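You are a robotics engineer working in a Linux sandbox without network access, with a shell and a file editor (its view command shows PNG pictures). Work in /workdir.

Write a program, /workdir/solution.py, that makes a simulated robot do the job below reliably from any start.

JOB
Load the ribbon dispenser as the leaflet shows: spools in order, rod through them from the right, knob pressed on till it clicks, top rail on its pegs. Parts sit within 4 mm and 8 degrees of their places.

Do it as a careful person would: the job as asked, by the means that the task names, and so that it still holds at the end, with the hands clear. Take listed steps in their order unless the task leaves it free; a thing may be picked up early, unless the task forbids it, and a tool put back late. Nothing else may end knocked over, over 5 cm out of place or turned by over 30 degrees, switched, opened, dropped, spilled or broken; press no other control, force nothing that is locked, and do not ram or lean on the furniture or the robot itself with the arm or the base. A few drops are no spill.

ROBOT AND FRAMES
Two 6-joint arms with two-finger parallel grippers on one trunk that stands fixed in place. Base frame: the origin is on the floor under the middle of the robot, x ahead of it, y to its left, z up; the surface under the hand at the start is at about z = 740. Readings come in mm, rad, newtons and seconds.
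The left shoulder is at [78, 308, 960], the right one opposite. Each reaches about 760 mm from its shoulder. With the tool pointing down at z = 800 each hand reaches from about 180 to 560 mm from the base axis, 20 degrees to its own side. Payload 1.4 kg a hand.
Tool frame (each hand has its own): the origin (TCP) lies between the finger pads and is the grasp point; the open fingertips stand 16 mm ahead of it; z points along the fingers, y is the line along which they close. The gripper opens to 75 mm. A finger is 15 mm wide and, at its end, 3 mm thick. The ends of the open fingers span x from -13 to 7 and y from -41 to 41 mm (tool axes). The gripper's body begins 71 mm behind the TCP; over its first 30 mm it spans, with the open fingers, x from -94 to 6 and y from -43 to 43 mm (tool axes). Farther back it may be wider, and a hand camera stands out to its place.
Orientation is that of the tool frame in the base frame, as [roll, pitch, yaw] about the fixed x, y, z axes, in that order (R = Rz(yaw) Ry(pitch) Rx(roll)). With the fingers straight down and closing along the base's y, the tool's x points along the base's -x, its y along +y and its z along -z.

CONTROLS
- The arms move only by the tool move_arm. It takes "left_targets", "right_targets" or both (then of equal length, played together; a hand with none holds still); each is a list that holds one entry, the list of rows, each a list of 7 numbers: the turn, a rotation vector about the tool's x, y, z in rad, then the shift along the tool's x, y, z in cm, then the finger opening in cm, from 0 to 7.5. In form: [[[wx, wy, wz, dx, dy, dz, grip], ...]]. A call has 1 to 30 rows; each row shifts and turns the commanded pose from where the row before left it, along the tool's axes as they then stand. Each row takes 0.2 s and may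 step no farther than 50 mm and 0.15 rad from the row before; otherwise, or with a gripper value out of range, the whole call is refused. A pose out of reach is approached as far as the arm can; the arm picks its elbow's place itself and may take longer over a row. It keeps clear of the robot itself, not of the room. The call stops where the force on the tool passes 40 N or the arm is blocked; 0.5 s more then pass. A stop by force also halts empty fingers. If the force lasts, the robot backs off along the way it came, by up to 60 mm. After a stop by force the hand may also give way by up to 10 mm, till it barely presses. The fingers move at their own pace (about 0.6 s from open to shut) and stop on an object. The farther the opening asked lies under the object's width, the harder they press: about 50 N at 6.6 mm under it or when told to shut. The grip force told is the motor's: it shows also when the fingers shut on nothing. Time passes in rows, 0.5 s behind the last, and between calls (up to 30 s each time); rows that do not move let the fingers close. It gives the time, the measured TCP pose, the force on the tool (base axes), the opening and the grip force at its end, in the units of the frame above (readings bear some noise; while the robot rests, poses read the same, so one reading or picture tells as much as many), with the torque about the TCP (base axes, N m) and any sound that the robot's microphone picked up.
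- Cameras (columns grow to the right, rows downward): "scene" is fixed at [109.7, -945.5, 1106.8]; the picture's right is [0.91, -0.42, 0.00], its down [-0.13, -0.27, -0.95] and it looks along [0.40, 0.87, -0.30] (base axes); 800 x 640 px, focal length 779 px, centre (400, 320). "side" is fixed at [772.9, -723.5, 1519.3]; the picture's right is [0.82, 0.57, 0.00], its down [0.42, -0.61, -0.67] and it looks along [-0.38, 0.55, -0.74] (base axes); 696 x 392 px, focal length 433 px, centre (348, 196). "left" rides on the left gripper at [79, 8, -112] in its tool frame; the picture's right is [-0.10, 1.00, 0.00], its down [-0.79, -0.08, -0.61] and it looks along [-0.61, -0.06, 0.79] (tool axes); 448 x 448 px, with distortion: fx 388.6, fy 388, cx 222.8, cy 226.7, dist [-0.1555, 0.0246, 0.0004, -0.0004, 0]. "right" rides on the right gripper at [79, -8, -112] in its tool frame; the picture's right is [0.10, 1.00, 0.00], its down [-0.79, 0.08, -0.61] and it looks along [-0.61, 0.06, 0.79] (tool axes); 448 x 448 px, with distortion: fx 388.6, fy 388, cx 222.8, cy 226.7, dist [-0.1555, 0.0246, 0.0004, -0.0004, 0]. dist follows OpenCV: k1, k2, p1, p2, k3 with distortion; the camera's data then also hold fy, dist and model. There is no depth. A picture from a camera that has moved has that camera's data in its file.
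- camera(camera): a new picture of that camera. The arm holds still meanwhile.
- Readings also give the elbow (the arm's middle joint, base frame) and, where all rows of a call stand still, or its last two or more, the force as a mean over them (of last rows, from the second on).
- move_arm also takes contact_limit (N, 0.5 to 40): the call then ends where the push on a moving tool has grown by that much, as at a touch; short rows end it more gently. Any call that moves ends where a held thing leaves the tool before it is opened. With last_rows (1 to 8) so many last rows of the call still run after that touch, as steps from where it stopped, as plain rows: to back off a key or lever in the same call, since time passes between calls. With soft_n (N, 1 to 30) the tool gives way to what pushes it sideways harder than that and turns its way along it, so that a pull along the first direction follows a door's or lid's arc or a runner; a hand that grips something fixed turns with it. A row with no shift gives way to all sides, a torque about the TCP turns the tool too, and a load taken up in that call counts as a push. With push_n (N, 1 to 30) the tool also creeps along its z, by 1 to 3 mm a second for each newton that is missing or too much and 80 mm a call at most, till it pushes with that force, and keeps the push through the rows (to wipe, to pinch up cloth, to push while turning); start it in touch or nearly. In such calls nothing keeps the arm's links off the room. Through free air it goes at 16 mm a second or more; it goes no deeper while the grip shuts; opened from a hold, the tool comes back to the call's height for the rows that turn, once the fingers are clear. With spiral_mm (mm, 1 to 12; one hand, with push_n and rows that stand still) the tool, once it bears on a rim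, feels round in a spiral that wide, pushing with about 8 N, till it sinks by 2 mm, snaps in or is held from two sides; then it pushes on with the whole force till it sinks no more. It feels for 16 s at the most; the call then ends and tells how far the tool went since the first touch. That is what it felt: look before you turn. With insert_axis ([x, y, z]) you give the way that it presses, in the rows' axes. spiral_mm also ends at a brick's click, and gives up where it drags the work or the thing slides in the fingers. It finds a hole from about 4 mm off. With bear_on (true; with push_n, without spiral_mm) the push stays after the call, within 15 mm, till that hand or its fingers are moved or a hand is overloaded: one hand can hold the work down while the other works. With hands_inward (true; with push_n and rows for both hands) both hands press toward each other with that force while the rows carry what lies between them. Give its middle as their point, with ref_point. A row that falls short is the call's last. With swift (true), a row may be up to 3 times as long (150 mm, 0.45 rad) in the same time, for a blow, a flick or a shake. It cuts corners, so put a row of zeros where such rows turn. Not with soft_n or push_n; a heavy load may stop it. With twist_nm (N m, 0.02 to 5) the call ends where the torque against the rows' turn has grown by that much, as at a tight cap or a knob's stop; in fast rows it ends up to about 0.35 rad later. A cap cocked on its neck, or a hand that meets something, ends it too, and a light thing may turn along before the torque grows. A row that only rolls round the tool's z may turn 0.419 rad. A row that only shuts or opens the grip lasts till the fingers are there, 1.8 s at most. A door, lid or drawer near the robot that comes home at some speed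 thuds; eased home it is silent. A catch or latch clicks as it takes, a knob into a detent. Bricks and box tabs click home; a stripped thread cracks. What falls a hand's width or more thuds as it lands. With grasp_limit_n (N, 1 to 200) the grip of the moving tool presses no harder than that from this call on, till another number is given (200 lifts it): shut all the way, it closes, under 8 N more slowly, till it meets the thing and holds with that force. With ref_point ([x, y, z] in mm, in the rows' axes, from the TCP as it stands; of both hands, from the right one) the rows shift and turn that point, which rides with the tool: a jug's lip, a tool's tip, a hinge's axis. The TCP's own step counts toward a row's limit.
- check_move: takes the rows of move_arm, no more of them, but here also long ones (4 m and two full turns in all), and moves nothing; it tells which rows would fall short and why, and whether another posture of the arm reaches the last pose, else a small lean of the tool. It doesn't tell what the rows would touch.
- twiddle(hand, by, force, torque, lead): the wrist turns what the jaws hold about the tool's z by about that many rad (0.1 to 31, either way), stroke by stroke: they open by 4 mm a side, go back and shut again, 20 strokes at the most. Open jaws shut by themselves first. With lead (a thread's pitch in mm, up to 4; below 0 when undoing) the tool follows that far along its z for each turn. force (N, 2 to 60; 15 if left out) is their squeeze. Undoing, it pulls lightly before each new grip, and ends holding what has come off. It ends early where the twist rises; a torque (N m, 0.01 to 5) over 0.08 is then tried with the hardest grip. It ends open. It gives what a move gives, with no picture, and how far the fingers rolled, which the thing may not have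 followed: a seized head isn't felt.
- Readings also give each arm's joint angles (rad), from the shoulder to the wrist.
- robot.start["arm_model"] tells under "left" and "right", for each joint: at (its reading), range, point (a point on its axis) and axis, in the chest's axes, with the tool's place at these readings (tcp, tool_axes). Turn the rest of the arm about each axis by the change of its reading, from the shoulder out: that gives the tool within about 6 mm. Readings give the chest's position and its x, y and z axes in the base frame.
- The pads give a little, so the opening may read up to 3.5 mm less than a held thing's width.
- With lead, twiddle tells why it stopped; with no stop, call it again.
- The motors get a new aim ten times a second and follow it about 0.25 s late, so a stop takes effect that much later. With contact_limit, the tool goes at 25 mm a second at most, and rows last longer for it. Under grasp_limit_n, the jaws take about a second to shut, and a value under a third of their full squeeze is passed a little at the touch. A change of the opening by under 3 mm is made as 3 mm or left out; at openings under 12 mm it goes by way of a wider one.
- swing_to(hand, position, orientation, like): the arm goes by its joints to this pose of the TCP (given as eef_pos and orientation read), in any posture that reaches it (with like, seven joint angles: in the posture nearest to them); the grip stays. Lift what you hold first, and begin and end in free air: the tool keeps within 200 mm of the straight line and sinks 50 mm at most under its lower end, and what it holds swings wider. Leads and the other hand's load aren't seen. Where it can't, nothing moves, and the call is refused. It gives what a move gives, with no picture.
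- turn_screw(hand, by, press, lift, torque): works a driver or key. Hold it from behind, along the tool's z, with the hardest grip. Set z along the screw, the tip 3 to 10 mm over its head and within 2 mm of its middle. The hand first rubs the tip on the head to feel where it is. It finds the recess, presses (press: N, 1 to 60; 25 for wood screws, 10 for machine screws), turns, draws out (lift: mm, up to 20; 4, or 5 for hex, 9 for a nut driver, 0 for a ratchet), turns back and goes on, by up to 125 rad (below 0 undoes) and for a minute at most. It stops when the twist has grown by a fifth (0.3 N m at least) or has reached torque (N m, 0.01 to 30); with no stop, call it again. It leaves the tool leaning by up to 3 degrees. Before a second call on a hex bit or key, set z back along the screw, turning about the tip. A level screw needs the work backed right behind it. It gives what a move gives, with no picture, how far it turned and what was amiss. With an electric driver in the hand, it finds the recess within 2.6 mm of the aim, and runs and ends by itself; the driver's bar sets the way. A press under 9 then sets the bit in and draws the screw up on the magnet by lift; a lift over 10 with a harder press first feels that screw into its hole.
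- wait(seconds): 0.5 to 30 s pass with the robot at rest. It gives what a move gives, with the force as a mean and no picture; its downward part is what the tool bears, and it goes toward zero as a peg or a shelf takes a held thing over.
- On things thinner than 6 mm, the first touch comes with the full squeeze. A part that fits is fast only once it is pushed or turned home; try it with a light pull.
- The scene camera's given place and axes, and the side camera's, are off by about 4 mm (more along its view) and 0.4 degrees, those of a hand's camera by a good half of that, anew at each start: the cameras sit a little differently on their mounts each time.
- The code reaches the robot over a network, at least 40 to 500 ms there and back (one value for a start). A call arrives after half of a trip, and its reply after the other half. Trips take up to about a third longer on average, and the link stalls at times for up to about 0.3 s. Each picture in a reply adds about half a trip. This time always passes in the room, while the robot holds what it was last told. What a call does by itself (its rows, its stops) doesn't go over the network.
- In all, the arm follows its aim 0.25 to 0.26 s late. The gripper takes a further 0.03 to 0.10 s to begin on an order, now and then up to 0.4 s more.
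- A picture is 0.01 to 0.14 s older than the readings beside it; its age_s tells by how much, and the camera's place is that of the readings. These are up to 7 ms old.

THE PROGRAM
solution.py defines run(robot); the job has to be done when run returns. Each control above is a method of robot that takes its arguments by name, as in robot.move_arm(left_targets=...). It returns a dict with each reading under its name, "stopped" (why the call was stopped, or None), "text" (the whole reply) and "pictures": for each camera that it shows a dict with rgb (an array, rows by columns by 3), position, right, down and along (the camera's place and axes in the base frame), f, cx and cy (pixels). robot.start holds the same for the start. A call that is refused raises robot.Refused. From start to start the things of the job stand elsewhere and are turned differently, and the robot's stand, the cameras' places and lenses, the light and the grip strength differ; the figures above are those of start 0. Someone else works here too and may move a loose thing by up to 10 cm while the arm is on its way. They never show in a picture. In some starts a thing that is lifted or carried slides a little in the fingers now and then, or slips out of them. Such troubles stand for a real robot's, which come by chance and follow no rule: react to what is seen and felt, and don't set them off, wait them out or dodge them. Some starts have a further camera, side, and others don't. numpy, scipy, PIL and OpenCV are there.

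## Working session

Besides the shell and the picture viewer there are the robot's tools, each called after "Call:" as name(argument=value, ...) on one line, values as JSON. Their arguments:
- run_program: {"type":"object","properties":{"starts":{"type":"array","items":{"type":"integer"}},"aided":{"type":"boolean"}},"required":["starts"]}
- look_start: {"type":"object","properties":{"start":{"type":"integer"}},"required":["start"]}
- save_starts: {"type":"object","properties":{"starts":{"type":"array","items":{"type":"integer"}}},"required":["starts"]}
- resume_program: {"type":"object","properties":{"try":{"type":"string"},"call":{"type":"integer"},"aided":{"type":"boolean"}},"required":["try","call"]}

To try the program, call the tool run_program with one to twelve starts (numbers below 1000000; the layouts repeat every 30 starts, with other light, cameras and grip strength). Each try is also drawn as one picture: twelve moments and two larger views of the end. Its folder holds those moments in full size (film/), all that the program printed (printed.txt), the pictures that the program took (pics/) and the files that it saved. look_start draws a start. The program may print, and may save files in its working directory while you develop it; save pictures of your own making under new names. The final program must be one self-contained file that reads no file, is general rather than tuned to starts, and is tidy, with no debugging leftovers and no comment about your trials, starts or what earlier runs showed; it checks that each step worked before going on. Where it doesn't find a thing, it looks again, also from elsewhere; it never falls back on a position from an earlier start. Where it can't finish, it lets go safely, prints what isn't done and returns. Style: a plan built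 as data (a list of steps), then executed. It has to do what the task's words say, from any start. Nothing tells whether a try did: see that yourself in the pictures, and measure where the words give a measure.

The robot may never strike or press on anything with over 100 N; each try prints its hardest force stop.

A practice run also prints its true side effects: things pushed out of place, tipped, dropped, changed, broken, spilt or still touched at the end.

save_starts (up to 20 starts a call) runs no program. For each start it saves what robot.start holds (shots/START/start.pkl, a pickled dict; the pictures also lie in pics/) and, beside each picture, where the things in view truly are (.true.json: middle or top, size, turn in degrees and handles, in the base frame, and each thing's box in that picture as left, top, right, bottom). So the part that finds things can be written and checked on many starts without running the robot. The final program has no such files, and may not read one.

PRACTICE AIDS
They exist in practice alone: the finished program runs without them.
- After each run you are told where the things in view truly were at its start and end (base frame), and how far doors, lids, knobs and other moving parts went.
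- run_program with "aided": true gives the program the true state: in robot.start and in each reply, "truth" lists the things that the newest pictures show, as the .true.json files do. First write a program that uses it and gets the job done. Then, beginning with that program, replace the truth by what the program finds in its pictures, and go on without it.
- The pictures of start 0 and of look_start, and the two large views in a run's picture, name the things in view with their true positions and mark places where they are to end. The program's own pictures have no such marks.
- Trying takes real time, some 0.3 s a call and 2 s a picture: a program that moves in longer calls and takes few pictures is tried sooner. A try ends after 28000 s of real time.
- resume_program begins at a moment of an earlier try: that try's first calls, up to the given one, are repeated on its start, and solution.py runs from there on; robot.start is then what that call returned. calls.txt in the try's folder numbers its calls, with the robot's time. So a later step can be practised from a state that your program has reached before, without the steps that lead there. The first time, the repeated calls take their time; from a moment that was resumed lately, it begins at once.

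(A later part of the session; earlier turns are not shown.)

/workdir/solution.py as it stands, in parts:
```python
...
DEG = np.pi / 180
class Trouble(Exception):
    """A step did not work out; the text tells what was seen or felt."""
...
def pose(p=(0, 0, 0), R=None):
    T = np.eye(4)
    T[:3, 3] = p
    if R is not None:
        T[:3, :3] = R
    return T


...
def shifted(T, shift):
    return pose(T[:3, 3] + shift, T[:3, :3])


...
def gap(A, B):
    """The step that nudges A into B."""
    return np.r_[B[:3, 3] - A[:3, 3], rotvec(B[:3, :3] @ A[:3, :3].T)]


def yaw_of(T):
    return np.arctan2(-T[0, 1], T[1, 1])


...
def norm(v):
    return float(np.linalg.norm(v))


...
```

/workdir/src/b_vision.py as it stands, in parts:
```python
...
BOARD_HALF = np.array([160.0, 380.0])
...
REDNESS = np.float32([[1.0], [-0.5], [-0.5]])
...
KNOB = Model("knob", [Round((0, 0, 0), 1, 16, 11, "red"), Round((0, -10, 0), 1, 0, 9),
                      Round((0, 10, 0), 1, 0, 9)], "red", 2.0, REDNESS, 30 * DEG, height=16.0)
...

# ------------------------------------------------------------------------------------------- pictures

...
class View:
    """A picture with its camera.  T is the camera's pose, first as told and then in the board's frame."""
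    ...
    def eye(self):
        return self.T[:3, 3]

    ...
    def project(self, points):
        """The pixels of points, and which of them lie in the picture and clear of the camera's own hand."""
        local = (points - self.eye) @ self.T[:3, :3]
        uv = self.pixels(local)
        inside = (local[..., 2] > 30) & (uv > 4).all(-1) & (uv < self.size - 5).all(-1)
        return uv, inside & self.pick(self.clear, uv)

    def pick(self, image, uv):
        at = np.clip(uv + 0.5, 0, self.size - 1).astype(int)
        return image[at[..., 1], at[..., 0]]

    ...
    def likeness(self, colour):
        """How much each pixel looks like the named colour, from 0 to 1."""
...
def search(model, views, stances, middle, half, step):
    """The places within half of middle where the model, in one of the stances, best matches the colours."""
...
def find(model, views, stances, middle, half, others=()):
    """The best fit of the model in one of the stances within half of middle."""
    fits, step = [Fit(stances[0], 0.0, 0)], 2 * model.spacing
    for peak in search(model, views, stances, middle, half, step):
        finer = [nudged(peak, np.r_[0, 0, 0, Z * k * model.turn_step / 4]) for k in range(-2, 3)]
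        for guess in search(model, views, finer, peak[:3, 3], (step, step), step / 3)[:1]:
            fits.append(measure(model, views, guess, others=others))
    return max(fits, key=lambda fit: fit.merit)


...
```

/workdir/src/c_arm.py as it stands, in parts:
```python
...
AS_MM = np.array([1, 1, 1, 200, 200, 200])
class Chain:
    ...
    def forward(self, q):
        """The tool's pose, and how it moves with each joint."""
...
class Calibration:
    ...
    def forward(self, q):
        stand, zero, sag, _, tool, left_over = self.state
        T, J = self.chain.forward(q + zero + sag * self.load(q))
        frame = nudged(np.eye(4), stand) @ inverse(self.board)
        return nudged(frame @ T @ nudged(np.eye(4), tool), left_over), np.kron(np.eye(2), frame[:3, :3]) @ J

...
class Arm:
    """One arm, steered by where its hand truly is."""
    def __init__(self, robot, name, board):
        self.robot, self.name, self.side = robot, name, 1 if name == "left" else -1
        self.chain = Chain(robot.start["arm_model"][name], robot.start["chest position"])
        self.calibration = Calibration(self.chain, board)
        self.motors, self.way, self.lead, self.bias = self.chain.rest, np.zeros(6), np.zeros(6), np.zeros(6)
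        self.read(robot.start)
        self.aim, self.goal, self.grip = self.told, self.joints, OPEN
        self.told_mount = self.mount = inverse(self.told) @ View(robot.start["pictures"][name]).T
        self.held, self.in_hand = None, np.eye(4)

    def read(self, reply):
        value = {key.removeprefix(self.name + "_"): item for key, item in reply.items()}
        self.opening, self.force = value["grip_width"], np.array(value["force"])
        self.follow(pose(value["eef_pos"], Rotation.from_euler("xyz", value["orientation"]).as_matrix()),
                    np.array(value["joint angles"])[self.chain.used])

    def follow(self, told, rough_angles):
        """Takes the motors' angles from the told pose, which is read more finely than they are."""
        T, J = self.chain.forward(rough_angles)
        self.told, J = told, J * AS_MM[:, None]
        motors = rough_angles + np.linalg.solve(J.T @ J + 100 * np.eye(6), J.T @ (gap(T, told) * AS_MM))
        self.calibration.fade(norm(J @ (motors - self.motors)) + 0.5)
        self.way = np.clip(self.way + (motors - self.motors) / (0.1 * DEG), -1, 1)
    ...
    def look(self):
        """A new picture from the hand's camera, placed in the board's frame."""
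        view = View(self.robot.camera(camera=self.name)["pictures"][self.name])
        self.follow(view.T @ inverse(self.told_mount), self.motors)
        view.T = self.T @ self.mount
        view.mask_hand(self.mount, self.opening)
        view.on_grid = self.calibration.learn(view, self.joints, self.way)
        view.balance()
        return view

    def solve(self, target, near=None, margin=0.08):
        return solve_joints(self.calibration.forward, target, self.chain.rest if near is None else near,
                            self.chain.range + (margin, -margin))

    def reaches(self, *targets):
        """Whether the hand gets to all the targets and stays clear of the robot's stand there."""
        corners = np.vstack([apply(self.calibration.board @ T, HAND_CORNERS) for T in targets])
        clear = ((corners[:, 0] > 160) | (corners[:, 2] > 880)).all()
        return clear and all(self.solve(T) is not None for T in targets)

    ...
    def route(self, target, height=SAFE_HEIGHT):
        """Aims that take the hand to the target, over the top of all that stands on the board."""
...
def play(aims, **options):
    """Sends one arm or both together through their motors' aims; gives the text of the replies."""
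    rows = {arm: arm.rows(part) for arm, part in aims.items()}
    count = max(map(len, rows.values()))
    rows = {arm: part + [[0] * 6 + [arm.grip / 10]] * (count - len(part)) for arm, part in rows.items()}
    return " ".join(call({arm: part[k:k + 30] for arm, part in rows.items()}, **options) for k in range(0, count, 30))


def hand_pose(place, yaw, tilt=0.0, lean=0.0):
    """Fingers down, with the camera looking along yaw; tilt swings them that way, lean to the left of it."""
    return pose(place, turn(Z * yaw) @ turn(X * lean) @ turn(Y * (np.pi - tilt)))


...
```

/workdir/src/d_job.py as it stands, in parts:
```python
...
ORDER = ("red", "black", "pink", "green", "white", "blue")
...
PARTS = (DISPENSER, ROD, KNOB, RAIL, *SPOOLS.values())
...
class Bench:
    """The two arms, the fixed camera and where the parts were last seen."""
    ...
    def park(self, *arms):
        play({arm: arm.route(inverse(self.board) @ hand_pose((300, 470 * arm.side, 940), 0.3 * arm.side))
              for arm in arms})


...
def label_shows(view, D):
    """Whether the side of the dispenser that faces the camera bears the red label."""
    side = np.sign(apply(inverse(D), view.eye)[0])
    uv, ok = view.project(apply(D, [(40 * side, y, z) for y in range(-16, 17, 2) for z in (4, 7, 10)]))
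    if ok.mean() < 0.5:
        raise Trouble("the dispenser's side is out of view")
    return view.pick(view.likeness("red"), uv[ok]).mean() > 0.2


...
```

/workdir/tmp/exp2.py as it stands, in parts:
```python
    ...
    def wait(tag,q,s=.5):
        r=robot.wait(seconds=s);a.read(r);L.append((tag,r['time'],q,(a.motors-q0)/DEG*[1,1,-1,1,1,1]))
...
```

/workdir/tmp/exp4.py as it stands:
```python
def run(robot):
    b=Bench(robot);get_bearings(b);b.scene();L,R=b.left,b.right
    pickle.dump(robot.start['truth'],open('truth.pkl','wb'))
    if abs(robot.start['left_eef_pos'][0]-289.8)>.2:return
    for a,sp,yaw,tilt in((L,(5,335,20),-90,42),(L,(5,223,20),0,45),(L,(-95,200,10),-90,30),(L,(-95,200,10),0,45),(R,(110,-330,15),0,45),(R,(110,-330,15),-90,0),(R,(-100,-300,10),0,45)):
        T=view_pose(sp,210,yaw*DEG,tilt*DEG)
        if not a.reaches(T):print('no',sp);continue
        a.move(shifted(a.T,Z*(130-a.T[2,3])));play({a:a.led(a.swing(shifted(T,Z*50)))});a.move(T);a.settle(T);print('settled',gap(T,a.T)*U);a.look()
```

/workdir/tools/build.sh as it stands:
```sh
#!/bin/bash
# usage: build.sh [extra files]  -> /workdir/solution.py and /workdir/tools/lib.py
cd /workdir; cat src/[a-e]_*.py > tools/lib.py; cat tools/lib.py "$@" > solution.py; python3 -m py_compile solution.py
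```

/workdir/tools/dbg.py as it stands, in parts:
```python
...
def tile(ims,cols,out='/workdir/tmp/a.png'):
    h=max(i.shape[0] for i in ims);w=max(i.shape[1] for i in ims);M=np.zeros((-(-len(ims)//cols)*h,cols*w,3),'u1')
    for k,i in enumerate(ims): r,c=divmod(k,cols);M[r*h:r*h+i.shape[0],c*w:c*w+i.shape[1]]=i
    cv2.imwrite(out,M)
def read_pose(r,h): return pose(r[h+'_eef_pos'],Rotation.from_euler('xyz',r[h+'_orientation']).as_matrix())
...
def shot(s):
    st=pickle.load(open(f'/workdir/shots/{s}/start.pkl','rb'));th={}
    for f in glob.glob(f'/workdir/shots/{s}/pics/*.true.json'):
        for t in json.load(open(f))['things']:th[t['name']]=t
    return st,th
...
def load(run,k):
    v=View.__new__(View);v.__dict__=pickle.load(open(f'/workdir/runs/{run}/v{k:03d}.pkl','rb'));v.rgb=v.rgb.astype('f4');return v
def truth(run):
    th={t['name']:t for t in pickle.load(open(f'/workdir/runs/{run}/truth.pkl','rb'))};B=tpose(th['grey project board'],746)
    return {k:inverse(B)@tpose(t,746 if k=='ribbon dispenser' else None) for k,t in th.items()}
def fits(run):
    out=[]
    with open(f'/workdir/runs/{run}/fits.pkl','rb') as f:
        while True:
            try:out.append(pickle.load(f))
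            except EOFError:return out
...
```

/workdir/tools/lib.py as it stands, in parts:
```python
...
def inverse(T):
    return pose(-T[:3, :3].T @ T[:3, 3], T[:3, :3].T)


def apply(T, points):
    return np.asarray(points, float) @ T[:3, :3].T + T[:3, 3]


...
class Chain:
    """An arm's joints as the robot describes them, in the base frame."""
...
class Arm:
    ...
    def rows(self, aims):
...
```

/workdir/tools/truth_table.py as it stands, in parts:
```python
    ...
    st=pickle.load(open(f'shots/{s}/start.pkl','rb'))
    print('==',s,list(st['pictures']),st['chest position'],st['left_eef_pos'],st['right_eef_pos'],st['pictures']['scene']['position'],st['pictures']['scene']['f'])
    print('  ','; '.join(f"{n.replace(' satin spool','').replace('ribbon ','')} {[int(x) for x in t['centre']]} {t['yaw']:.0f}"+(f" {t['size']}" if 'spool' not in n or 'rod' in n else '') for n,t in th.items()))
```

View /workdir/tmp/a.png

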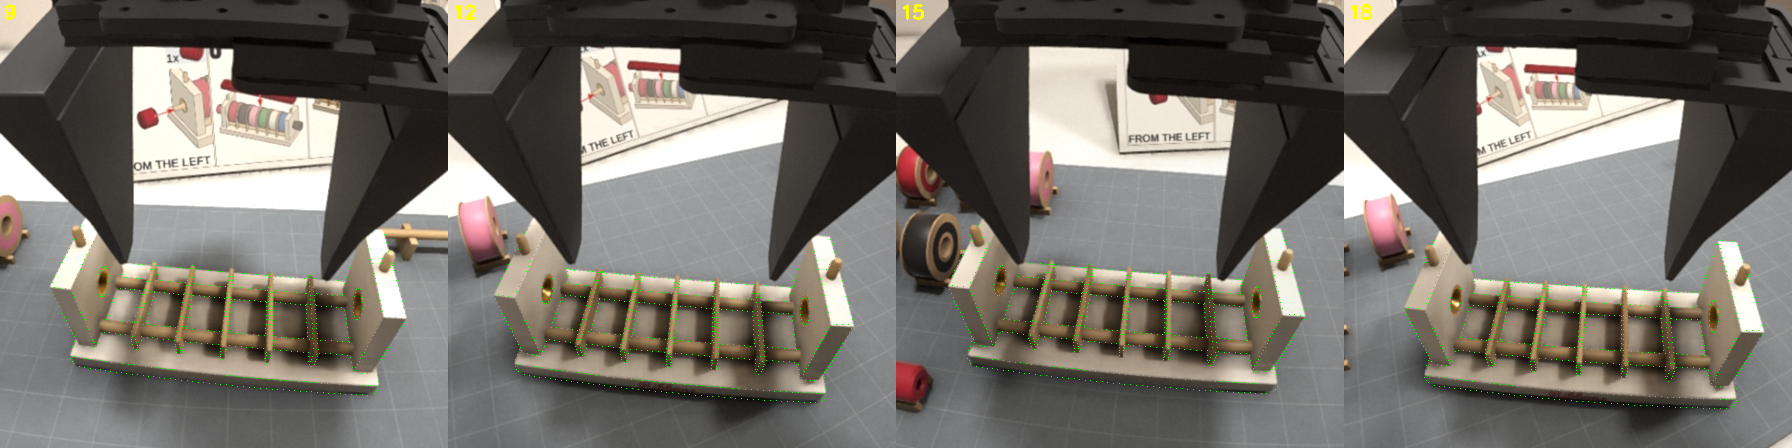

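View /workdir/runs/011_start0/film.png

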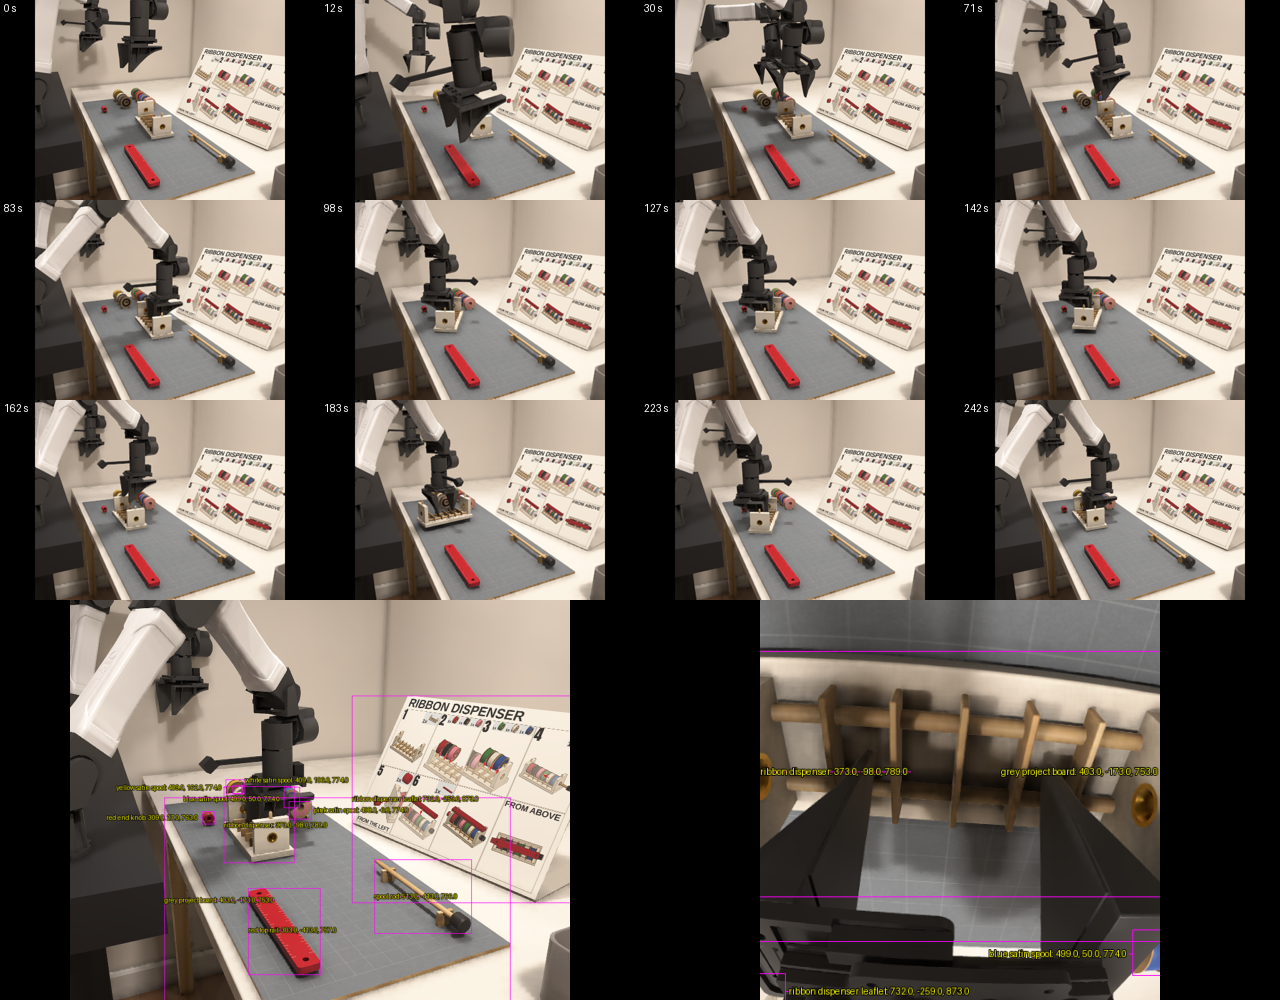

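```bash
cd /workdir/tools; cat > t_label.py <<'EOF'
from dbg import *
run=sys.argv[1];F=fits(run);ims=[]
for k in map(int,sys.argv[2:]):
    v=load(run,k);D=[T for n,vs,T,_,_ in F if k in vs and n=='dispenser'][-1]
    side=np.sign(apply(inverse(D),v.eye)[0])
    zz,yy=np.mgrid[18:-4:-.25,-60:60:.25]
    P=apply(D,np.stack([40*side+0*zz,yy*side,zz],-1));uv,ok=v.project(P)
    im=cv2.remap(v.rgb,uv[...,0].astype('f4'),uv[...,1].astype('f4'),cv2.INTER_LINEAR)
    print(k,apply(inverse(D),v.eye))
    ims.append(np.clip(im[:,:,::-1]*2,0,255).astype('u1'))
tile(ims,2)
EOF
python3 t_label.py 011_start0 9 12 15 18
```

```text
9 [-143.57   -9.12  232.73]
12 [-141.97  -11.08  231.55]
15 [-145.22   -6.99  230.26]
18 [-140.87   -7.38  233.76]
```

View /workdir/tmp/a.png

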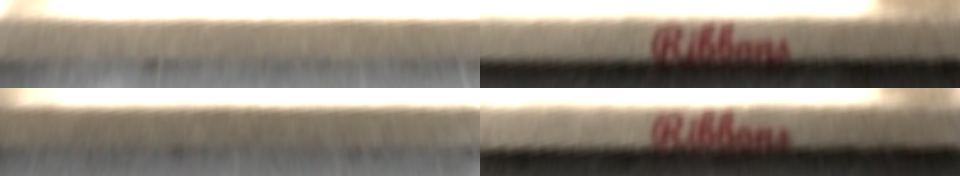

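```bash
cd /workdir/tools; cat > t_wall.py <<'EOF'
from dbg import *
ims=[];rows=[]
for s in range(30):
    st,th=shot(s);rows.append((th['grey project board']['centre'][1],s,st['left_eef_pos'],st['right_eef_pos']))
rows.sort();print([(int(r[0]),r[1],int(r[2][1]),int(r[3][1])) for r in rows])
for _,s,_,_ in rows[:2]+rows[14:16]+rows[-2:]:
    st,th=shot(s);v=View(st['pictures']['scene']);im=np.ascontiguousarray(v.rgb[:,:,::-1].astype('u1'))
    for y,c in((400,(0,255,0)),(500,(0,255,255)),(600,(0,0,255)),(700,(255,0,0))):
        for x in range(200,900,20):
            uv,_=v.project(np.array([[x,y,740.]]));cv2.circle(im,tuple(uv[0].astype(int).tolist()),1,c,-1)
    cv2.putText(im,'%d %d'%(s,th['grey project board']['centre'][1]),(4,118),0,.6,(0,255,255),2);ims.append(im[100:400,:640])
tile(ims,3)
EOF
python3 t_wall.py
```

```text
[(-209, 9, 403, -237), (-194, 16, 399, -263), (-185, 13, 416, -204), (-173, 0, 415, -205), (-152, 20, 423, -164), (-151, 5, 431, -205), (-144, 1, 429, -236), (-144, 7, 439, -213), (-132, 22, 444, -121), (-129, 27, 436, -160), (-122, 25, 445, -148), (-115, 18, 447, -125), (-105, 19, 455, -129), (-99, 2, 452, -137), (-83, 26, 120, -121), (-63, 29, 478, -104), (-59, 28, 476, -127), (-56, 14, 173, -68), (-53, 6, 226, -115), (-50, 4, 488, -89), (-49, 23, 160, -129), (-47, 12, 478, -64), (-41, 10, 486, -84), (-38, 24, 476, -107), (-27, 8, 482, -58), (-23, 17, 218, -85), (-15, 11, 224, -54), (-10, 3, 491, -110), (-10, 15, 210, -35), (-9, 21, 491, -61)]
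```

View /workdir/tmp/a.png

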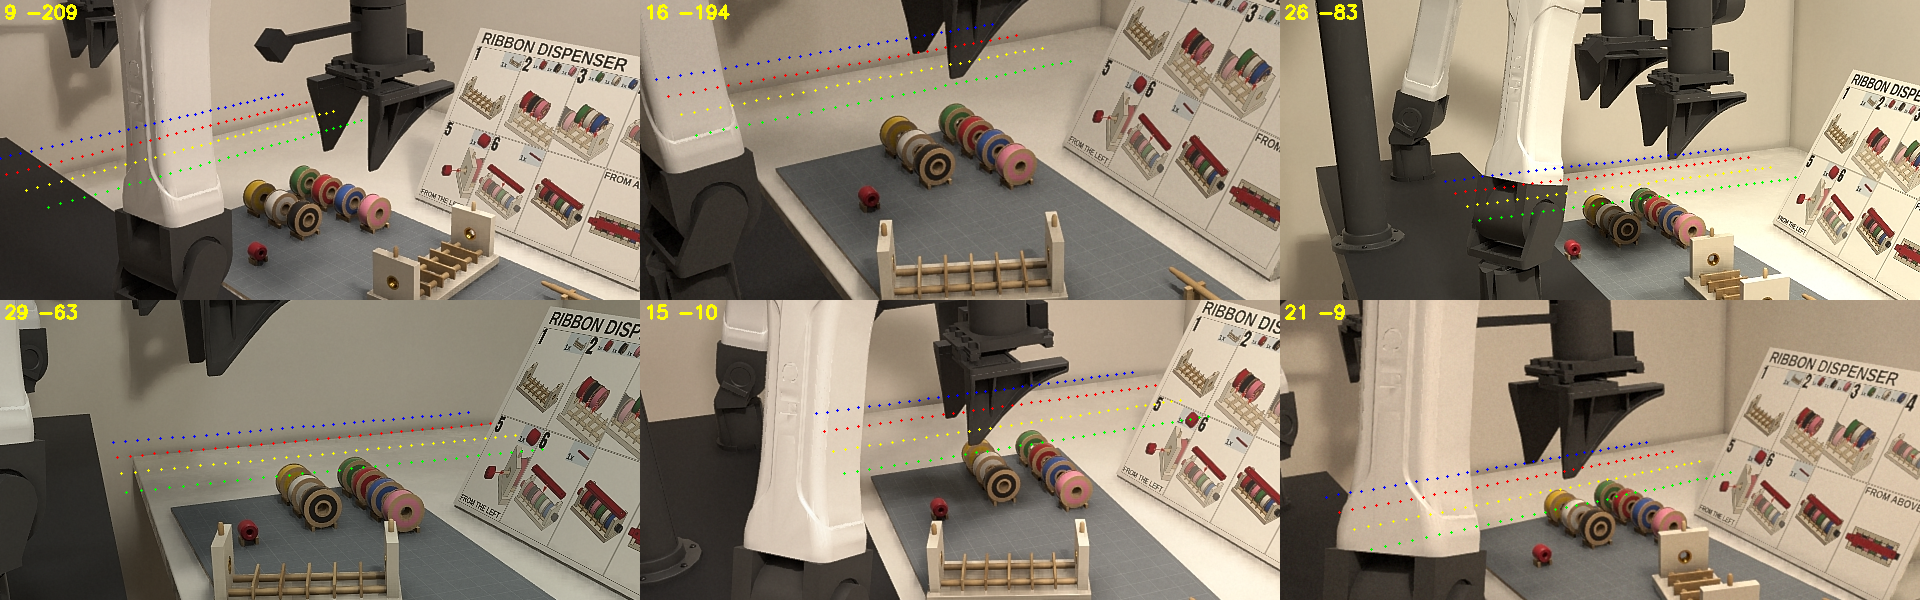

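```bash
cd /workdir; python3 - <<'EOF'
import re
def sub(f,a,b):
    s=open(f).read();assert s.count(a)==1,(f,a,s.count(a));open(f,'w').write(s.replace(a,b))
sub('src/c_arm.py','''        view = View(self.robot.camera(camera=self.name)["pictures"][self.name])
        self.follow(view.T @ inverse(self.told_mount), self.motors)
''','''        self.read(self.robot.wait(seconds=0.5))
        view = View(self.robot.camera(camera=self.name)["pictures"][self.name])
''')
sub('src/c_arm.py','self.told_mount = self.mount = inverse','self.mount = inverse')
sub('src/c_arm.py','''        self.opening, self.force = value["grip_width"], np.array(value["force"])
        self.follow(pose(value["eef_pos"], Rotation.from_euler("xyz", value["orientation"]).as_matrix()),
                    np.array(value["joint angles"])[self.chain.used])

    def follow(self, told, rough_angles):
        """Takes the motors' angles from the told pose, which is read more finely than they are."""
        T, J = self.chain.forward(rough_angles)
        self.told, J = told, J * AS_MM[:, None]
        motors = rough_angles + np.linalg.solve(J.T @ J + 100 * np.eye(6), J.T @ (gap(T, told) * AS_MM))
''','''        self.opening, self.force = value["grip_width"], np.array(value["force"])
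        self.told = pose(value["eef_pos"], Rotation.from_euler("xyz", value["orientation"]).as_matrix())
        rough = np.array(value["joint angles"])[self.chain.used]
        T, J = self.chain.forward(rough)
        J = J * AS_MM[:, None]
        motors = rough + np.linalg.solve(J.T @ J + 100 * np.eye(6), J.T @ (gap(T, self.told) * AS_MM))
''')
sub('src/c_arm.py','''    def read(self, reply):
''','''    def read(self, reply):
        """Takes in a reply; the motors' angles are refined by the told pose, which is read more finely."""
''')
sub('src/d_job.py','''        play({arm: arm.route(inverse(self.board) @ hand_pose((300, 470 * arm.side, 940), 0.3 * arm.side))
              for arm in arms})
''','''        """Takes the hands up and aside; on the left, where the wall is, no farther than the board reaches."""
        left_end = apply(self.board, BOARD_HALF[1] * Y)[1]
        play({arm: arm.route(inverse(self.board) @ hand_pose((290, min(420 * arm.side, left_end), 930), 0))
              for arm in arms})
''')
sub('src/d_job.py','''    """Whether the side of the dispenser that faces the camera bears the red label."""
    side = np.sign(apply(inverse(D), view.eye)[0])
    uv, ok = view.project(apply(D, [(40 * side, y, z) for y in range(-16, 17, 2) for z in (4, 7, 10)]))
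    if ok.mean() < 0.5:
        raise Trouble("the dispenser's side is out of view")
    return view.pick(view.likeness("red"), uv[ok]).mean() > 0.2
''','''    """Whether the side of the dispenser that faces the camera has the red lettering in its middle."""
    spots = np.mgrid[40:41, -55:56, 3:11].reshape(3, -1).T * (np.sign(apply(inverse(D), view.eye)[0]), 1, 1)
    uv, ok = view.project(apply(D, spots))
    if ok.mean() < 0.8:
        raise Trouble("the dispenser's side is out of view")
    redness, aside = np.log(view.pick(view.rgb, uv) + 10) @ REDNESS[:, 0], np.abs(spots[:, 1])
    return redness[ok & (aside < 17)].mean() - np.median(redness[ok & (aside > 22)]) > 0.07
''')
sub('src/b_vision.py','''    for peak in search(model, views, stances, middle, half, step):
        finer''','''    peaks = search(model, views, stances, middle, half, step)
    if len(stances) <= 6:
        fits += [measure(model, views, shifted(stance, peak[:3, 3] * (1, 1, 0)), others=others)
                 for stance in stances for peak in peaks[:1]]
    for peak in peaks:
        finer''')
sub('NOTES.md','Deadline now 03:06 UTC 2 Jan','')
EOF
cat > src/z_debug.py <<'EOF'


import pickle,traceback,base64,zlib,io,time
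np.set_printoptions(precision=2,suppress=True,linewidth=170)
U=np.array([1,1,1,57.3,57.3,57.3])
SAVED=[];NOW=[0,0];RESUME=None
def log(*a):
    with open('log.txt','a') as f: print('%d/%.0f'%tuple(NOW),*[('%.2f'%x if isinstance(x,float) else x) for x in a],file=f)
class Proxy:
    def __init__(s,r):s.r=r;s.start=r.start;s.Refused=r.Refused
    def __getattr__(s,n):
        def f(**k):
            NOW[0]+=1;r=getattr(s.r,n)(**k);NOW[1]=r.get('time',NOW[1])
            if n!='camera':
                for l in r['text'].split('\n'):
                    if not l.startswith(('time','left_','right_','chest','left joints','right joints')):log('  TEXT',l)
                if r.get('stopped'):log('  STOPPED',r['stopped'])
            return r
        return f
def keep(v,tag=''):
    pickle.dump(dict(v.__dict__,maps={},rgb=v.rgb.astype('u1'),tag=tag,fits=None),open('v%03d.pkl'%len(SAVED),'wb'));v.k=len(SAVED);SAVED.append(tag)
_look=Arm.look
def look(self):
    b=self.T;t=self.told;v=_look(self);v.hand=self.T;v.opening=self.opening;v.mount=self.mount;keep(v,self.name)
    log(' look',v.k,self.name,v.on_grid,(gap(b,self.T)*U).round(1),'creep %.1f'%norm(gap(t,self.told)[:3]),'at',self.T[:3,3].round(),'grip',self.opening);return v
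Arm.look=look
_scene=Bench.scene
def scene(self):
    v=_scene(self);keep(v,'scene');log(' scene',v.k);return v
Bench.scene=scene
_measure=measure;DEPTH=[0]
def record(m,views,f):
    with open('fits.pkl','ab') as o:pickle.dump((m.name,[v.k for v in views],f.T,f.support,f.merit),o)
def measure(m,views,guess,*a,**o):
    f=_measure(m,views,guess,*a,**o)
    if not DEPTH[0]:log('  fit',m.name,(gap(guess,f.T)*U).round(1),'sup',f.support,'merit',float(f.merit),'n',f.points);record(m,views,f)
    return f
_find=find
def find(m,views,*a,**o):
    DEPTH[0]+=1;f=_find(m,views,*a,**o);DEPTH[0]-=1
    log('  FIND',m.name,f.T[:3,3].round(1),'yaw',float(yaw_of(f.T)/DEG),'sup',f.support,'merit',float(f.merit));record(m,views,f);return f
_tinit=Trouble.__init__
def tinit(self,*a):_tinit(self,*a);self.logged=False
Trouble.__init__=tinit
CLASSES={c.__name__:c for c in(Bench,Arm,Chain,Calibration)}
class Pk(pickle.Pickler):
    def persistent_id(s,o):
        if isinstance(o,Proxy):return 'robot'
        if isinstance(o,Model):return 'm:'+o.name
        if isinstance(o,type) and o.__name__ in CLASSES:return 'c:'+o.__name__
def unpk(b,robot):
    class Up(pickle.Unpickler):
        def persistent_load(s,i):return robot if i=='robot' else CLASSES[i[2:]] if i[0]=='c' else {m.name:m for m in PARTS}[i[2:]]
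    return Up(io.BytesIO(b)).load()
def checkpoint(bench,k):
    with open('c%d.pkl'%k,'wb') as f:Pk(f).dump(bench)
    open('c%d.txt'%k,'w').write(str(NOW[0]))
_attempt=attempt
def attempt(bench,step):
    k=PLAN.index(step);checkpoint(bench,k);log('STEP',k,step.name,'real %.0f'%(time.time()-T0));return _attempt(bench,step)
_print=print
def say(*a):log('SAY',*a);_print(*a)
_run=run;T0=time.time()
def run(robot):
    robot=Proxy(robot)
    if RESUME is None:_run(robot)
    else:
        k,NOW[0],data=RESUME;bench=unpk(zlib.decompress(base64.b64decode(data)),robot);carry_out(bench,PLAN[k:])
    log('END real %.0f'%(time.time()-T0))
EOF
cat > tools/dev.sh <<'EOF'
#!/bin/bash
# dev.sh [RUN STEP] [extra.py]: debug build, optionally resuming at a checkpoint
cd /workdir; : > tmp/resume.py
if [ -d "runs/$1" ] && [ -n "$1" ]; then python3 - "$1" "$2" <<'PY'
import sys,base64,zlib
r,k=sys.argv[1:];n=int(open(f'runs/{r}/c{k}.txt').read())
open('tmp/resume.py','w').write('RESUME=(%s,%d,%r)\n'%(k,n,base64.b64encode(zlib.compress(open(f'runs/{r}/c{k}.pkl','rb').read()))))
print('resume',r,'call',n)
PY
shift; shift; fi
tools/build.sh src/z_debug.py tmp/resume.py "$@"
EOF
chmod +x tools/dev.sh
cat > src/e_plan.py <<'EOF'


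# --------------------------------------------------------------------------------------------- the plan

@dataclass
class Step:
    name: str
    action: object
    arguments: tuple = ()
    tries: int = 1


PLAN = [
    Step("find the parts", get_bearings),
    Step("turn the dispenser to face the robot", set_up_dispenser),
    *(Step(f"load the {colour} spool", load_spool, (colour, slot)) for slot, colour in enumerate(ORDER)),
]


def say(*words):
    print(*words)


def attempt(bench, step):
    for _ in range(step.tries):
        try:
            step.action(bench, *step.arguments)
            return True
        except Trouble as trouble:
            say(f"{step.name}: {trouble}")
    return False


def carry_out(bench, steps):
    for index, step in enumerate(steps):
        if not attempt(bench, step):
            say("Not done:", "; ".join(step.name for step in steps[index:]))
            return
    checkpoint(bench, len(PLAN))


def run(robot):
    carry_out(Bench(robot), PLAN)
EOF
tools/dev.sh; cd tools; python3 - <<'EOF'
from dbg import *
run='011_start0';F=fits(run)
for k in(9,12,15,18):
    view=load(run,k);D=[T for n,vs,T,_,_ in F if k in vs and n=='dispenser'][-1]
    spots = np.mgrid[40:41, -55:56, 3:11].reshape(3, -1).T * (np.sign(apply(inverse(D), view.eye)[0]), 1, 1)
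    uv, ok = view.project(apply(D, spots));redness, aside = np.log(view.pick(view.rgb, uv) + 10) @ REDNESS[:, 0], np.abs(spots[:, 1])
    print(redness[ok & (aside < 17)].mean() - np.median(redness[ok & (aside > 22)]))
vs=[load(run,k) for k in range(9)];f=find(KNOB,vs,KNOB.stances,np.zeros(2),BOARD_HALF);print(f.T[:3,3],yaw_of(f.T)/DEG,f.support,f.merit)
EOF
```

```text
-0.0040127113
0.19348481
-0.0087179765
0.19711855
[-94.92 200.12  17.11] 177.3420086586224 0.6936708860759494 0.5674002888063714
```

Call:
run_program(starts=[0])

```text
start 0: the program ran to its end; ended at 452 s after 174 calls; force stops 0; side effects: disp green is still touched; picture: runs/012_start0/film.png
truly, at the start (base frame, mm): ribbon dispenser middle [433.0, -196.0, 789.0], turned 86.0 degrees; red satin spool middle [499.0, 106.0, 774.0], turned -115.0 degrees; black satin spool middle [409.0, 50.0, 774.0], turned -114.0 degrees; pink satin spool middle [498.0, -6.0, 774.0], turned -113.0 degrees; green satin spool middle [499.0, 162.0, 774.0], turned -116.0 degrees; white satin spool middle [409.0, 106.0, 774.0], turned -115.0 degrees; blue satin spool middle [499.0, 50.0, 774.0], turned -114.0 degrees; spool rod middle [513.0, -413.0, 766.0], turned -180.0 degrees; red top rail middle [303.0, -413.0, 757.0], turned -90.0 degrees; red end knob middle [309.0, 27.0, 763.0], turned -90.0 degrees; grey project board middle [403.0, -173.0, 753.0], turned -90.0 degrees; yellow satin spool middle [409.0, 162.0, 774.0], turned -116.0 degrees; ribbon dispenser leaflet middle [732.0, -259.0, 873.0], turned -78.0 degrees
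truly, at the end (base frame, mm): ribbon dispenser middle [374.0, -99.0, 789.0], turned -90.0 degrees; red satin spool middle [374.0, -32.0, 786.0], turned 0.0 degrees; black satin spool middle [374.0, -58.0, 786.0], turned 0.0 degrees; pink satin spool middle [374.0, -86.0, 786.0], turned 180.0 degrees; green satin spool middle [374.0, -112.0, 804.0], turned -170.0 degrees; white satin spool middle [409.0, 106.0, 774.0], turned -13.0 degrees; blue satin spool middle [499.0, 50.0, 774.0], turned -13.0 degrees; spool rod middle [513.0, -413.0, 766.0], turned -180.0 degrees; red top rail middle [303.0, -413.0, 757.0], turned -90.0 degrees; red end knob middle [309.0, 27.0, 763.0], turned -91.0 degrees; grey project board middle [403.0, -173.0, 753.0], turned -90.0 degrees; yellow satin spool middle [409.0, 162.0, 774.0], turned -12.0 degrees; ribbon dispenser leaflet middle [732.0, -259.0, 873.0], turned -78.0 degrees
load the green spool: the dispenser isn't where it was seen
Not done: load the green spool; load the white spool; load the blue spool
```

```bash
cd /workdir; cut -c1-150 runs/012_start0/log.txt | sed -n '20,200p'
```

```text
22/39   FIND blue spool [ 95.2 222.9  27.3] yaw -0.05 sup 0.77 merit 0.41
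22/39   FIND yellow spool [  5.  335.2  27.8] yaw -0.02 sup 0.87 merit 0.70
22/39 STEP 1 turn the dispenser to face the robot real 62
26/81  look 9 right True [ 1.5 -0.2  0.3  0.1 -0.2 -0. ] creep 0.1 at [-13. -21. 135.] grip 74.90
26/81   fit dispenser [ 0.   0.  -0.1 -0.   0.1 -0. ] sup 0.85 merit 0.69 n 582
29/86  look 10 right True [-0.8 -0.2 -2.  -0.1  0.3  0.1] creep 1.9 at [ 27. -23. 101.] grip 74.90
29/86   fit dispenser [-0.   0.  -0.   0.1  0.1  0.1] sup 0.88 merit 0.67 n 581
34/97  look 11 right True [ 0.5  0.2 -0.4  0.  -0.   0.1] creep 0.1 at [ 28. -23.  37.] grip 74.90
34/97   fit dispenser [-0.  -0.  -0.   0.   0.1 -0. ] sup 0.81 merit 0.51 n 389
44/129  look 12 right True [-0.1 -0.1  0.3  0.1  0.   0. ] creep 0.0 at [-62.  75. 141.] grip 74.60
44/129   fit dispenser [-3.2  2.2 -0.4  0.2  0.2 -0. ] sup 0.55 merit 0.44 n 594
44/129   FIND dispenser [-26.4  56.5  -0.1] yaw 152.21 sup 0.85 merit 0.69
47/134  look 13 right True [-0.5 -1.4 -1.2 -0.1  0.2 -0.1] creep 1.7 at [-27.  56. 101.] grip 74.60
47/134   fit dispenser [ 0.1  0.  -0.   0.1  0.   0. ] sup 0.81 merit 0.62 n 587
51/142  look 14 right True [0.4 0.3 0.1 0.  0.  0. ] creep 0.1 at [-27.  57.  38.] grip 74.60
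51/142   fit dispenser [-0.  -0.1 -0.   0.1  0.2  0. ] sup 0.76 merit 0.54 n 394
59/157  look 15 right True [-0.1 -0.1 -0.4 -0.1  0.1 -0. ] creep 0.3 at [-75.  74. 138.] grip 74.60
59/157   fit dispenser [-0.5 -0.8 -0.4  0.1 -0.1 -0.1] sup 0.85 merit 0.68 n 580
60/161 STEP 2 load the red spool real 130
63/168  look 16 left True [-1.2  0.2 -0.  -0.   0.  -0. ] creep 0.4 at [ 92. 281.  99.] grip 74.90
63/168   fit red spool [ 0.  -0.  -0.4 -0.  -0.   0.2] sup 0.95 merit 0.89 n 139
70/186  look 17 left True [-0.9 -0.8 -0.1  0.  -0.  -0. ] creep 0.3 at [ 94. 281.  36.] grip 74.90
70/186   fit red spool [-0.1 -0.  -0.1 -0.  -0.   0. ] sup 0.84 merit 0.72 n 136
74/194  look 18 left True [ 0.1 -0.3 -0.1  0.   0.   0. ] creep 0.4 at [-31. 135. 113.] grip 49.40
74/194   fit red spool [ 0.   0.3  0.2  0.1 -0.  -0.1] sup 0.79 merit 0.69 n 91
74/194   fit dispenser [ 0.4  0.1 -0.2 -0.1 -0.   0.2] sup 0.89 merit 0.49 n 280
79/206  look 19 left True [ 0.2  0.  -0.1 -0.  -0.  -0. ] creep 0.2 at [-29. 143.  68.] grip 49.40
79/206   fit red spool [-0.1 -0.2 -0.5  2.5 -0.  -0.1] sup 0.49 merit 0.32 n 57
79/206   fit dispenser [ 0.1  0.1 -0.2 -0.  -0.1  0.1] sup 0.84 merit 0.50 n 280
84/226 enter 0 [ 0.54  0.22 12.19]
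85/230 enter 1.50 [ 1.51  0.38 12.24]
86/234 enter -1.50 [ 0.54 -0.24 10.94]
87/238 seated [0.59 0.4  3.52]
91/242  look 20 left True [ 0.5 -0.2 -0.7  0.1 -0.  -0. ] creep 0.2 at [-29. 144.  97.] grip 74.90
91/242   fit red spool [ 0.1 -0.1 -0.3  0.   0.   0.4] sup 0.98 merit 0.53 n 50
91/242 placed [ 0.07 -0.13 -0.3   0.01  0.    0.37] 0.98 0.53
91/242 STEP 3 load the black spool real 196
94/247  look 21 left True [-0.1  0.8 -1.4  0.2  0.2  0.1] creep 2.2 at [  5. 246. 100.] grip 74.90
94/247   fit black spool [ 0.1 -0.4 -0.4  0.  -0.   0.1] sup 0.87 merit 0.39 n 131
94/247   FIND black spool [  5.1 222.7  27.4] yaw -0.02 sup 0.87 merit 0.39
99/259  look 22 left True [-0.2  0.2  0.2  0.  -0.1 -0. ] creep 0.1 at [  5. 229.  35.] grip 74.90
99/259   fit black spool [-0.1  0.   0.1  0.  -0.  -0.2] sup 0.88 merit 0.38 n 107
103/267  look 23 left True [ 0.5  0.4 -0.   0.  -0.1  0.1] creep 0.2 at [-30. 119. 112.] grip 49.40
103/267   fit black spool [ 0.1 -0.3 -0.2  0.2  0.  -0. ] sup 0.81 merit 0.53 n 99
103/267   fit dispenser [ 0.3  0.4 -0.1 -0.  -0.   0.2] sup 0.92 merit 0.40 n 167
110/285  look 24 left True [-0.9 -0.7 -0.2  0.   0.  -0.1] creep 0.2 at [-30. 122.  66.] grip 49.40
110/285   fit black spool [-0.2 -0.1 -0.1  0.1 -0.   0.2] sup 0.81 merit 0.45 n 70
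110/285   fit dispenser [-0.1 -0.  -0.1 -0.   0.1  0. ] sup 0.86 merit 0.41 n 163
115/304 enter 0 [ 0.55 -1.29 11.65]
116/308 enter 1.50 [-0.4   0.62  9.85]
117/312 seated [ 0.18 -0.54  2.56]
121/317  look 25 left True [ 0.3 -0.3 -0.3 -0.  -0.   0.1] creep 0.1 at [-29. 122.  94.] grip 74.90
121/317   fit black spool [ 0.1  0.3 -0.6 -0.  -0.   0. ] sup 0.89 merit 0.47 n 94
121/317 placed [ 0.14  0.26 -0.57 -0.01 -0.    0.02] 0.89 0.47
121/317 STEP 4 load the pink spool real 250
124/322  look 26 left True [-0.3  0.2  0.3 -0.1 -0.   0.1] creep 0.3 at [ 92. 189.  98.] grip 74.90
124/322   fit pink spool [-0.1 -0.2 -0.4 -0.   0.   0.4] sup 0.77 merit 0.67 n 128
131/340  look 27 left True [-0.3  0.1  0.   0.   0.  -0.1] creep 0.1 at [ 94. 172.  35.] grip 74.90
131/340   fit pink spool [-0.  -0.   0.2  0.  -0.  -0. ] sup 0.79 merit 0.51 n 107
135/348  look 28 left True [ 0.2  0.3  0.5 -0.  -0.1  0.1] creep 0.3 at [-29.  90. 112.] grip 49.10
135/348   fit pink spool [ 0.1  0.3 -2.9  0.7  0.   0. ] sup 0.83 merit 0.66 n 99
135/348   fit dispenser [ 0.1  0.  -0.1  0.  -0.   0. ] sup 0.93 merit 0.29 n 132
135/348   FIND dispenser [-54.1  17.4  -0. ] yaw 161.08 sup 0.18 merit 0.05
142/366  look 29 left True [-0.   0.2 -0.5 -0.1  0.1 -0. ] creep 0.6 at [-30.  94.  70.] grip 49.10
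142/366   fit pink spool [-0.1 -0.2 -0.2  0.1  0.   0.1] sup 0.76 merit 0.52 n 74
142/366   fit dispenser [ 0.   0.  -0.  -0.1  0.  -0.1] sup 0.86 merit 0.29 n 115
142/366   FIND dispenser [-11.1  61.9  -0. ] yaw -3.41 sup 0.15 merit 0.04
147/387 enter 0 [ 1.02 -1.59 13.79]
148/390 enter 1.50 [ 1.84 -1.15 13.06]
149/394 enter -1.50 [ 0.11 -1.41 10.58]
150/398 seated [-0.1  -1.1   2.92]
154/403  look 30 left True [ 0.7 -0.1 -0.  -0.  -0.   0. ] creep 0.4 at [-30.  94.  98.] grip 74.90
154/403   fit pink spool [-0.2 -0.6 -0.2 -0.  -0.   0.3] sup 0.75 merit 0.47 n 95
154/403 placed [-0.19 -0.56 -0.22 -0.03 -0.    0.32] 0.75 0.47
154/403 STEP 5 load the green spool real 307
157/409  look 31 left True [-0.4 -0.4  0.2 -0.   0.1 -0.1] creep 0.3 at [ 95. 356. 100.] grip 74.90
157/409   fit green spool [-0.2 -0.3 -0.1 -0.  -0.  -0.2] sup 0.91 merit 0.83 n 136
164/427  look 32 left True [ 0.1  0.3  0.   0.  -0.1  0.1] creep 0.5 at [ 96. 340.  35.] grip 74.90
164/427   fit green spool [-0.   0.1  0.2  0.  -0.  -0.2] sup 0.86 merit 0.66 n 129
168/436  look 33 left True [ 0.4  0.3  0.5 -0.  -0.   0.1] creep 0.2 at [-30.  65. 113.] grip 49.40
168/436   fit green spool [ 0.1 -0.4 -0.1  0.   0.  -0.3] sup 0.81 merit 0.60 n 97
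168/436   fit dispenser [ 0.1 -0.3 -0.1  0.1 -0.   0. ] sup 0.91 merit 0.32 n 137
168/436   FIND dispenser [-28.5  12.1   0. ] yaw 2.42 sup 0.28 merit 0.09
174/451  look 34 left True [-0.4  0.2 -0.3 -0.   0.1 -0.1] creep 0.2 at [-29.  67.  65.] grip 49.40
174/451   fit green spool [-0.2 -0.2 -0.1  0.2  0.   0.1] sup 0.81 merit 0.46 n 70
174/451   fit dispenser [ 0.  -0.3 -0.1 -0.1 -0.  -0. ] sup 1.00 merit 0.23 n 88
174/451   FIND dispenser [-73.9   8.5   0. ] yaw 5.28 sup 0.23 merit 0.04
174/451 SAY load the green spool: the dispenser isn't where it was seen
174/451 SAY Not done: load the green spool; load the white spool; load the blue spool
174/451 END real 338
```

```bash
cd /workdir/tools; cat > t_stiff.py <<'EOF'
from dbg import *
st,th=shot(0)
L=pickle.load(open('/workdir/runs/004_start0/log.pkl','rb'));print(L[0].keys(),len(L),type(L[0]['cmd']))
for h in('left','right'):
    ch=Chain(st['arm_model'][h],st['chest position']);A=[];B=[]
    for e in L:
        if e['h']!=h:continue
        r=e['r'];q=np.array(r[h+'_joint angles'])[ch.used];T=read_pose(r,h);_,J=ch.forward(q)
        dq=np.linalg.solve(J,gap(T,e['cmd']));w=np.r_[r[h+'_force'],np.array(r[h+'_wrist_torque'])*1000]
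        A.append(dq);B.append(J.T@w/1000)
    A=np.array(A);B=np.array(B)
    for j in range(6):
        p=np.polyfit(A[:,j],B[:,j],1);print(h,j,p,np.std(B[:,j]-np.polyval(p,A[:,j])).round(3),np.std(B[:,j]).round(3))
EOF
python3 t_stiff.py
```

```text
Traceback (most recent call last):
  File "/workdir/tools/t_stiff.py", line 3, in <module>
    L=pickle.load(open('/workdir/runs/004_start0/log.pkl','rb'));print(L[0].keys(),len(L),type(L[0]['cmd']))
                                                                                               ~~~~^^^^^^^
KeyError: 'cmd'
```

```bash
cd /workdir/tools; python3 - <<'EOF'
import pickle,glob
for f in glob.glob('/workdir/runs/*/*.pkl'):
    if '/v0' in f or '/c' in f[-8:] or 'fits' in f: continue
    L=pickle.load(open(f,'rb'));print(f,len(L),[list(e.keys()) if isinstance(e,dict) else type(e) for e in L[:2]] if isinstance(L,list) else type(L))
EOF
sed -i 's/if e\[.h.\]!=h:continue/if e.get("h")!=h or "cmd" not in e:continue/; s/;print(L\[0\].*$//' t_stiff.py; python3 t_stiff.py
```

```text
/workdir/runs/004_start18/log.pkl 151 [['h', 'start'], ['h', 'cmd', 'r', 'c', 'grip']]
/workdir/runs/010_start5/truth.pkl 13 [['name', 'centre', 'size', 'yaw', 'tilt', 'foot_top_z'], ['name', 'centre', 'size', 'yaw', 'tilt', 'foot_top_z']]
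/workdir/runs/010_start13/truth.pkl 12 [['name', 'centre', 'size', 'yaw', 'tilt', 'foot_top_z'], ['name', 'centre', 'size', 'yaw', 'tilt', 'foot_top_z']]
/workdir/runs/008_start0/log.pkl 67 [<class 'tuple'>, <class 'tuple'>]
/workdir/runs/004_start5/log.pkl 149 [['h', 'start'], ['h', 'cmd', 'r', 'c', 'grip']]
/workdir/runs/003_start0/log.pkl 21 [<class 'tuple'>, <class 'tuple'>]
/workdir/runs/010_start0/truth.pkl 13 [['name', 'centre', 'size', 'yaw', 'tilt', 'foot_top_z'], ['name', 'centre', 'size', 'yaw', 'tilt', 'foot_top_z']]
/workdir/runs/004_start0/log.pkl 149 [['h', 'start'], ['h', 'cmd', 'r', 'c', 'grip']]
/workdir/runs/010_start9/truth.pkl 12 [['name', 'centre', 'size', 'yaw', 'tilt', 'foot_top_z'], ['name', 'centre', 'size', 'yaw', 'tilt', 'foot_top_z']]
/workdir/runs/010_start23/truth.pkl 13 [['name', 'centre', 'size', 'yaw', 'tilt', 'foot_top_z'], ['name', 'centre', 'size', 'yaw', 'tilt', 'foot_top_z']]
left 0 [-27.75  -0.12] 0.224 0.26
left 1 [19.74  0.19] 0.294 0.373
left 2 [-56.42   0.13] 0.596 0.867
left 3 [25.34  0.28] 0.637 0.668
left 4 [-1.93  0.03] 0.112 0.113
left 5 [-5.68 -0.01] 0.082 0.092
right 0 [-28.5   -0.01] 0.236 0.261
right 1 [12.52  0.08] 0.304 0.331
right 2 [-63.81  -0.13] 0.453 0.782
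right 3 [40.75  0.03] 0.446 0.547
right 4 [-1.47 -0.  ] 0.116 0.117
right 5 [-8.39  0.02] 0.088 0.104
```

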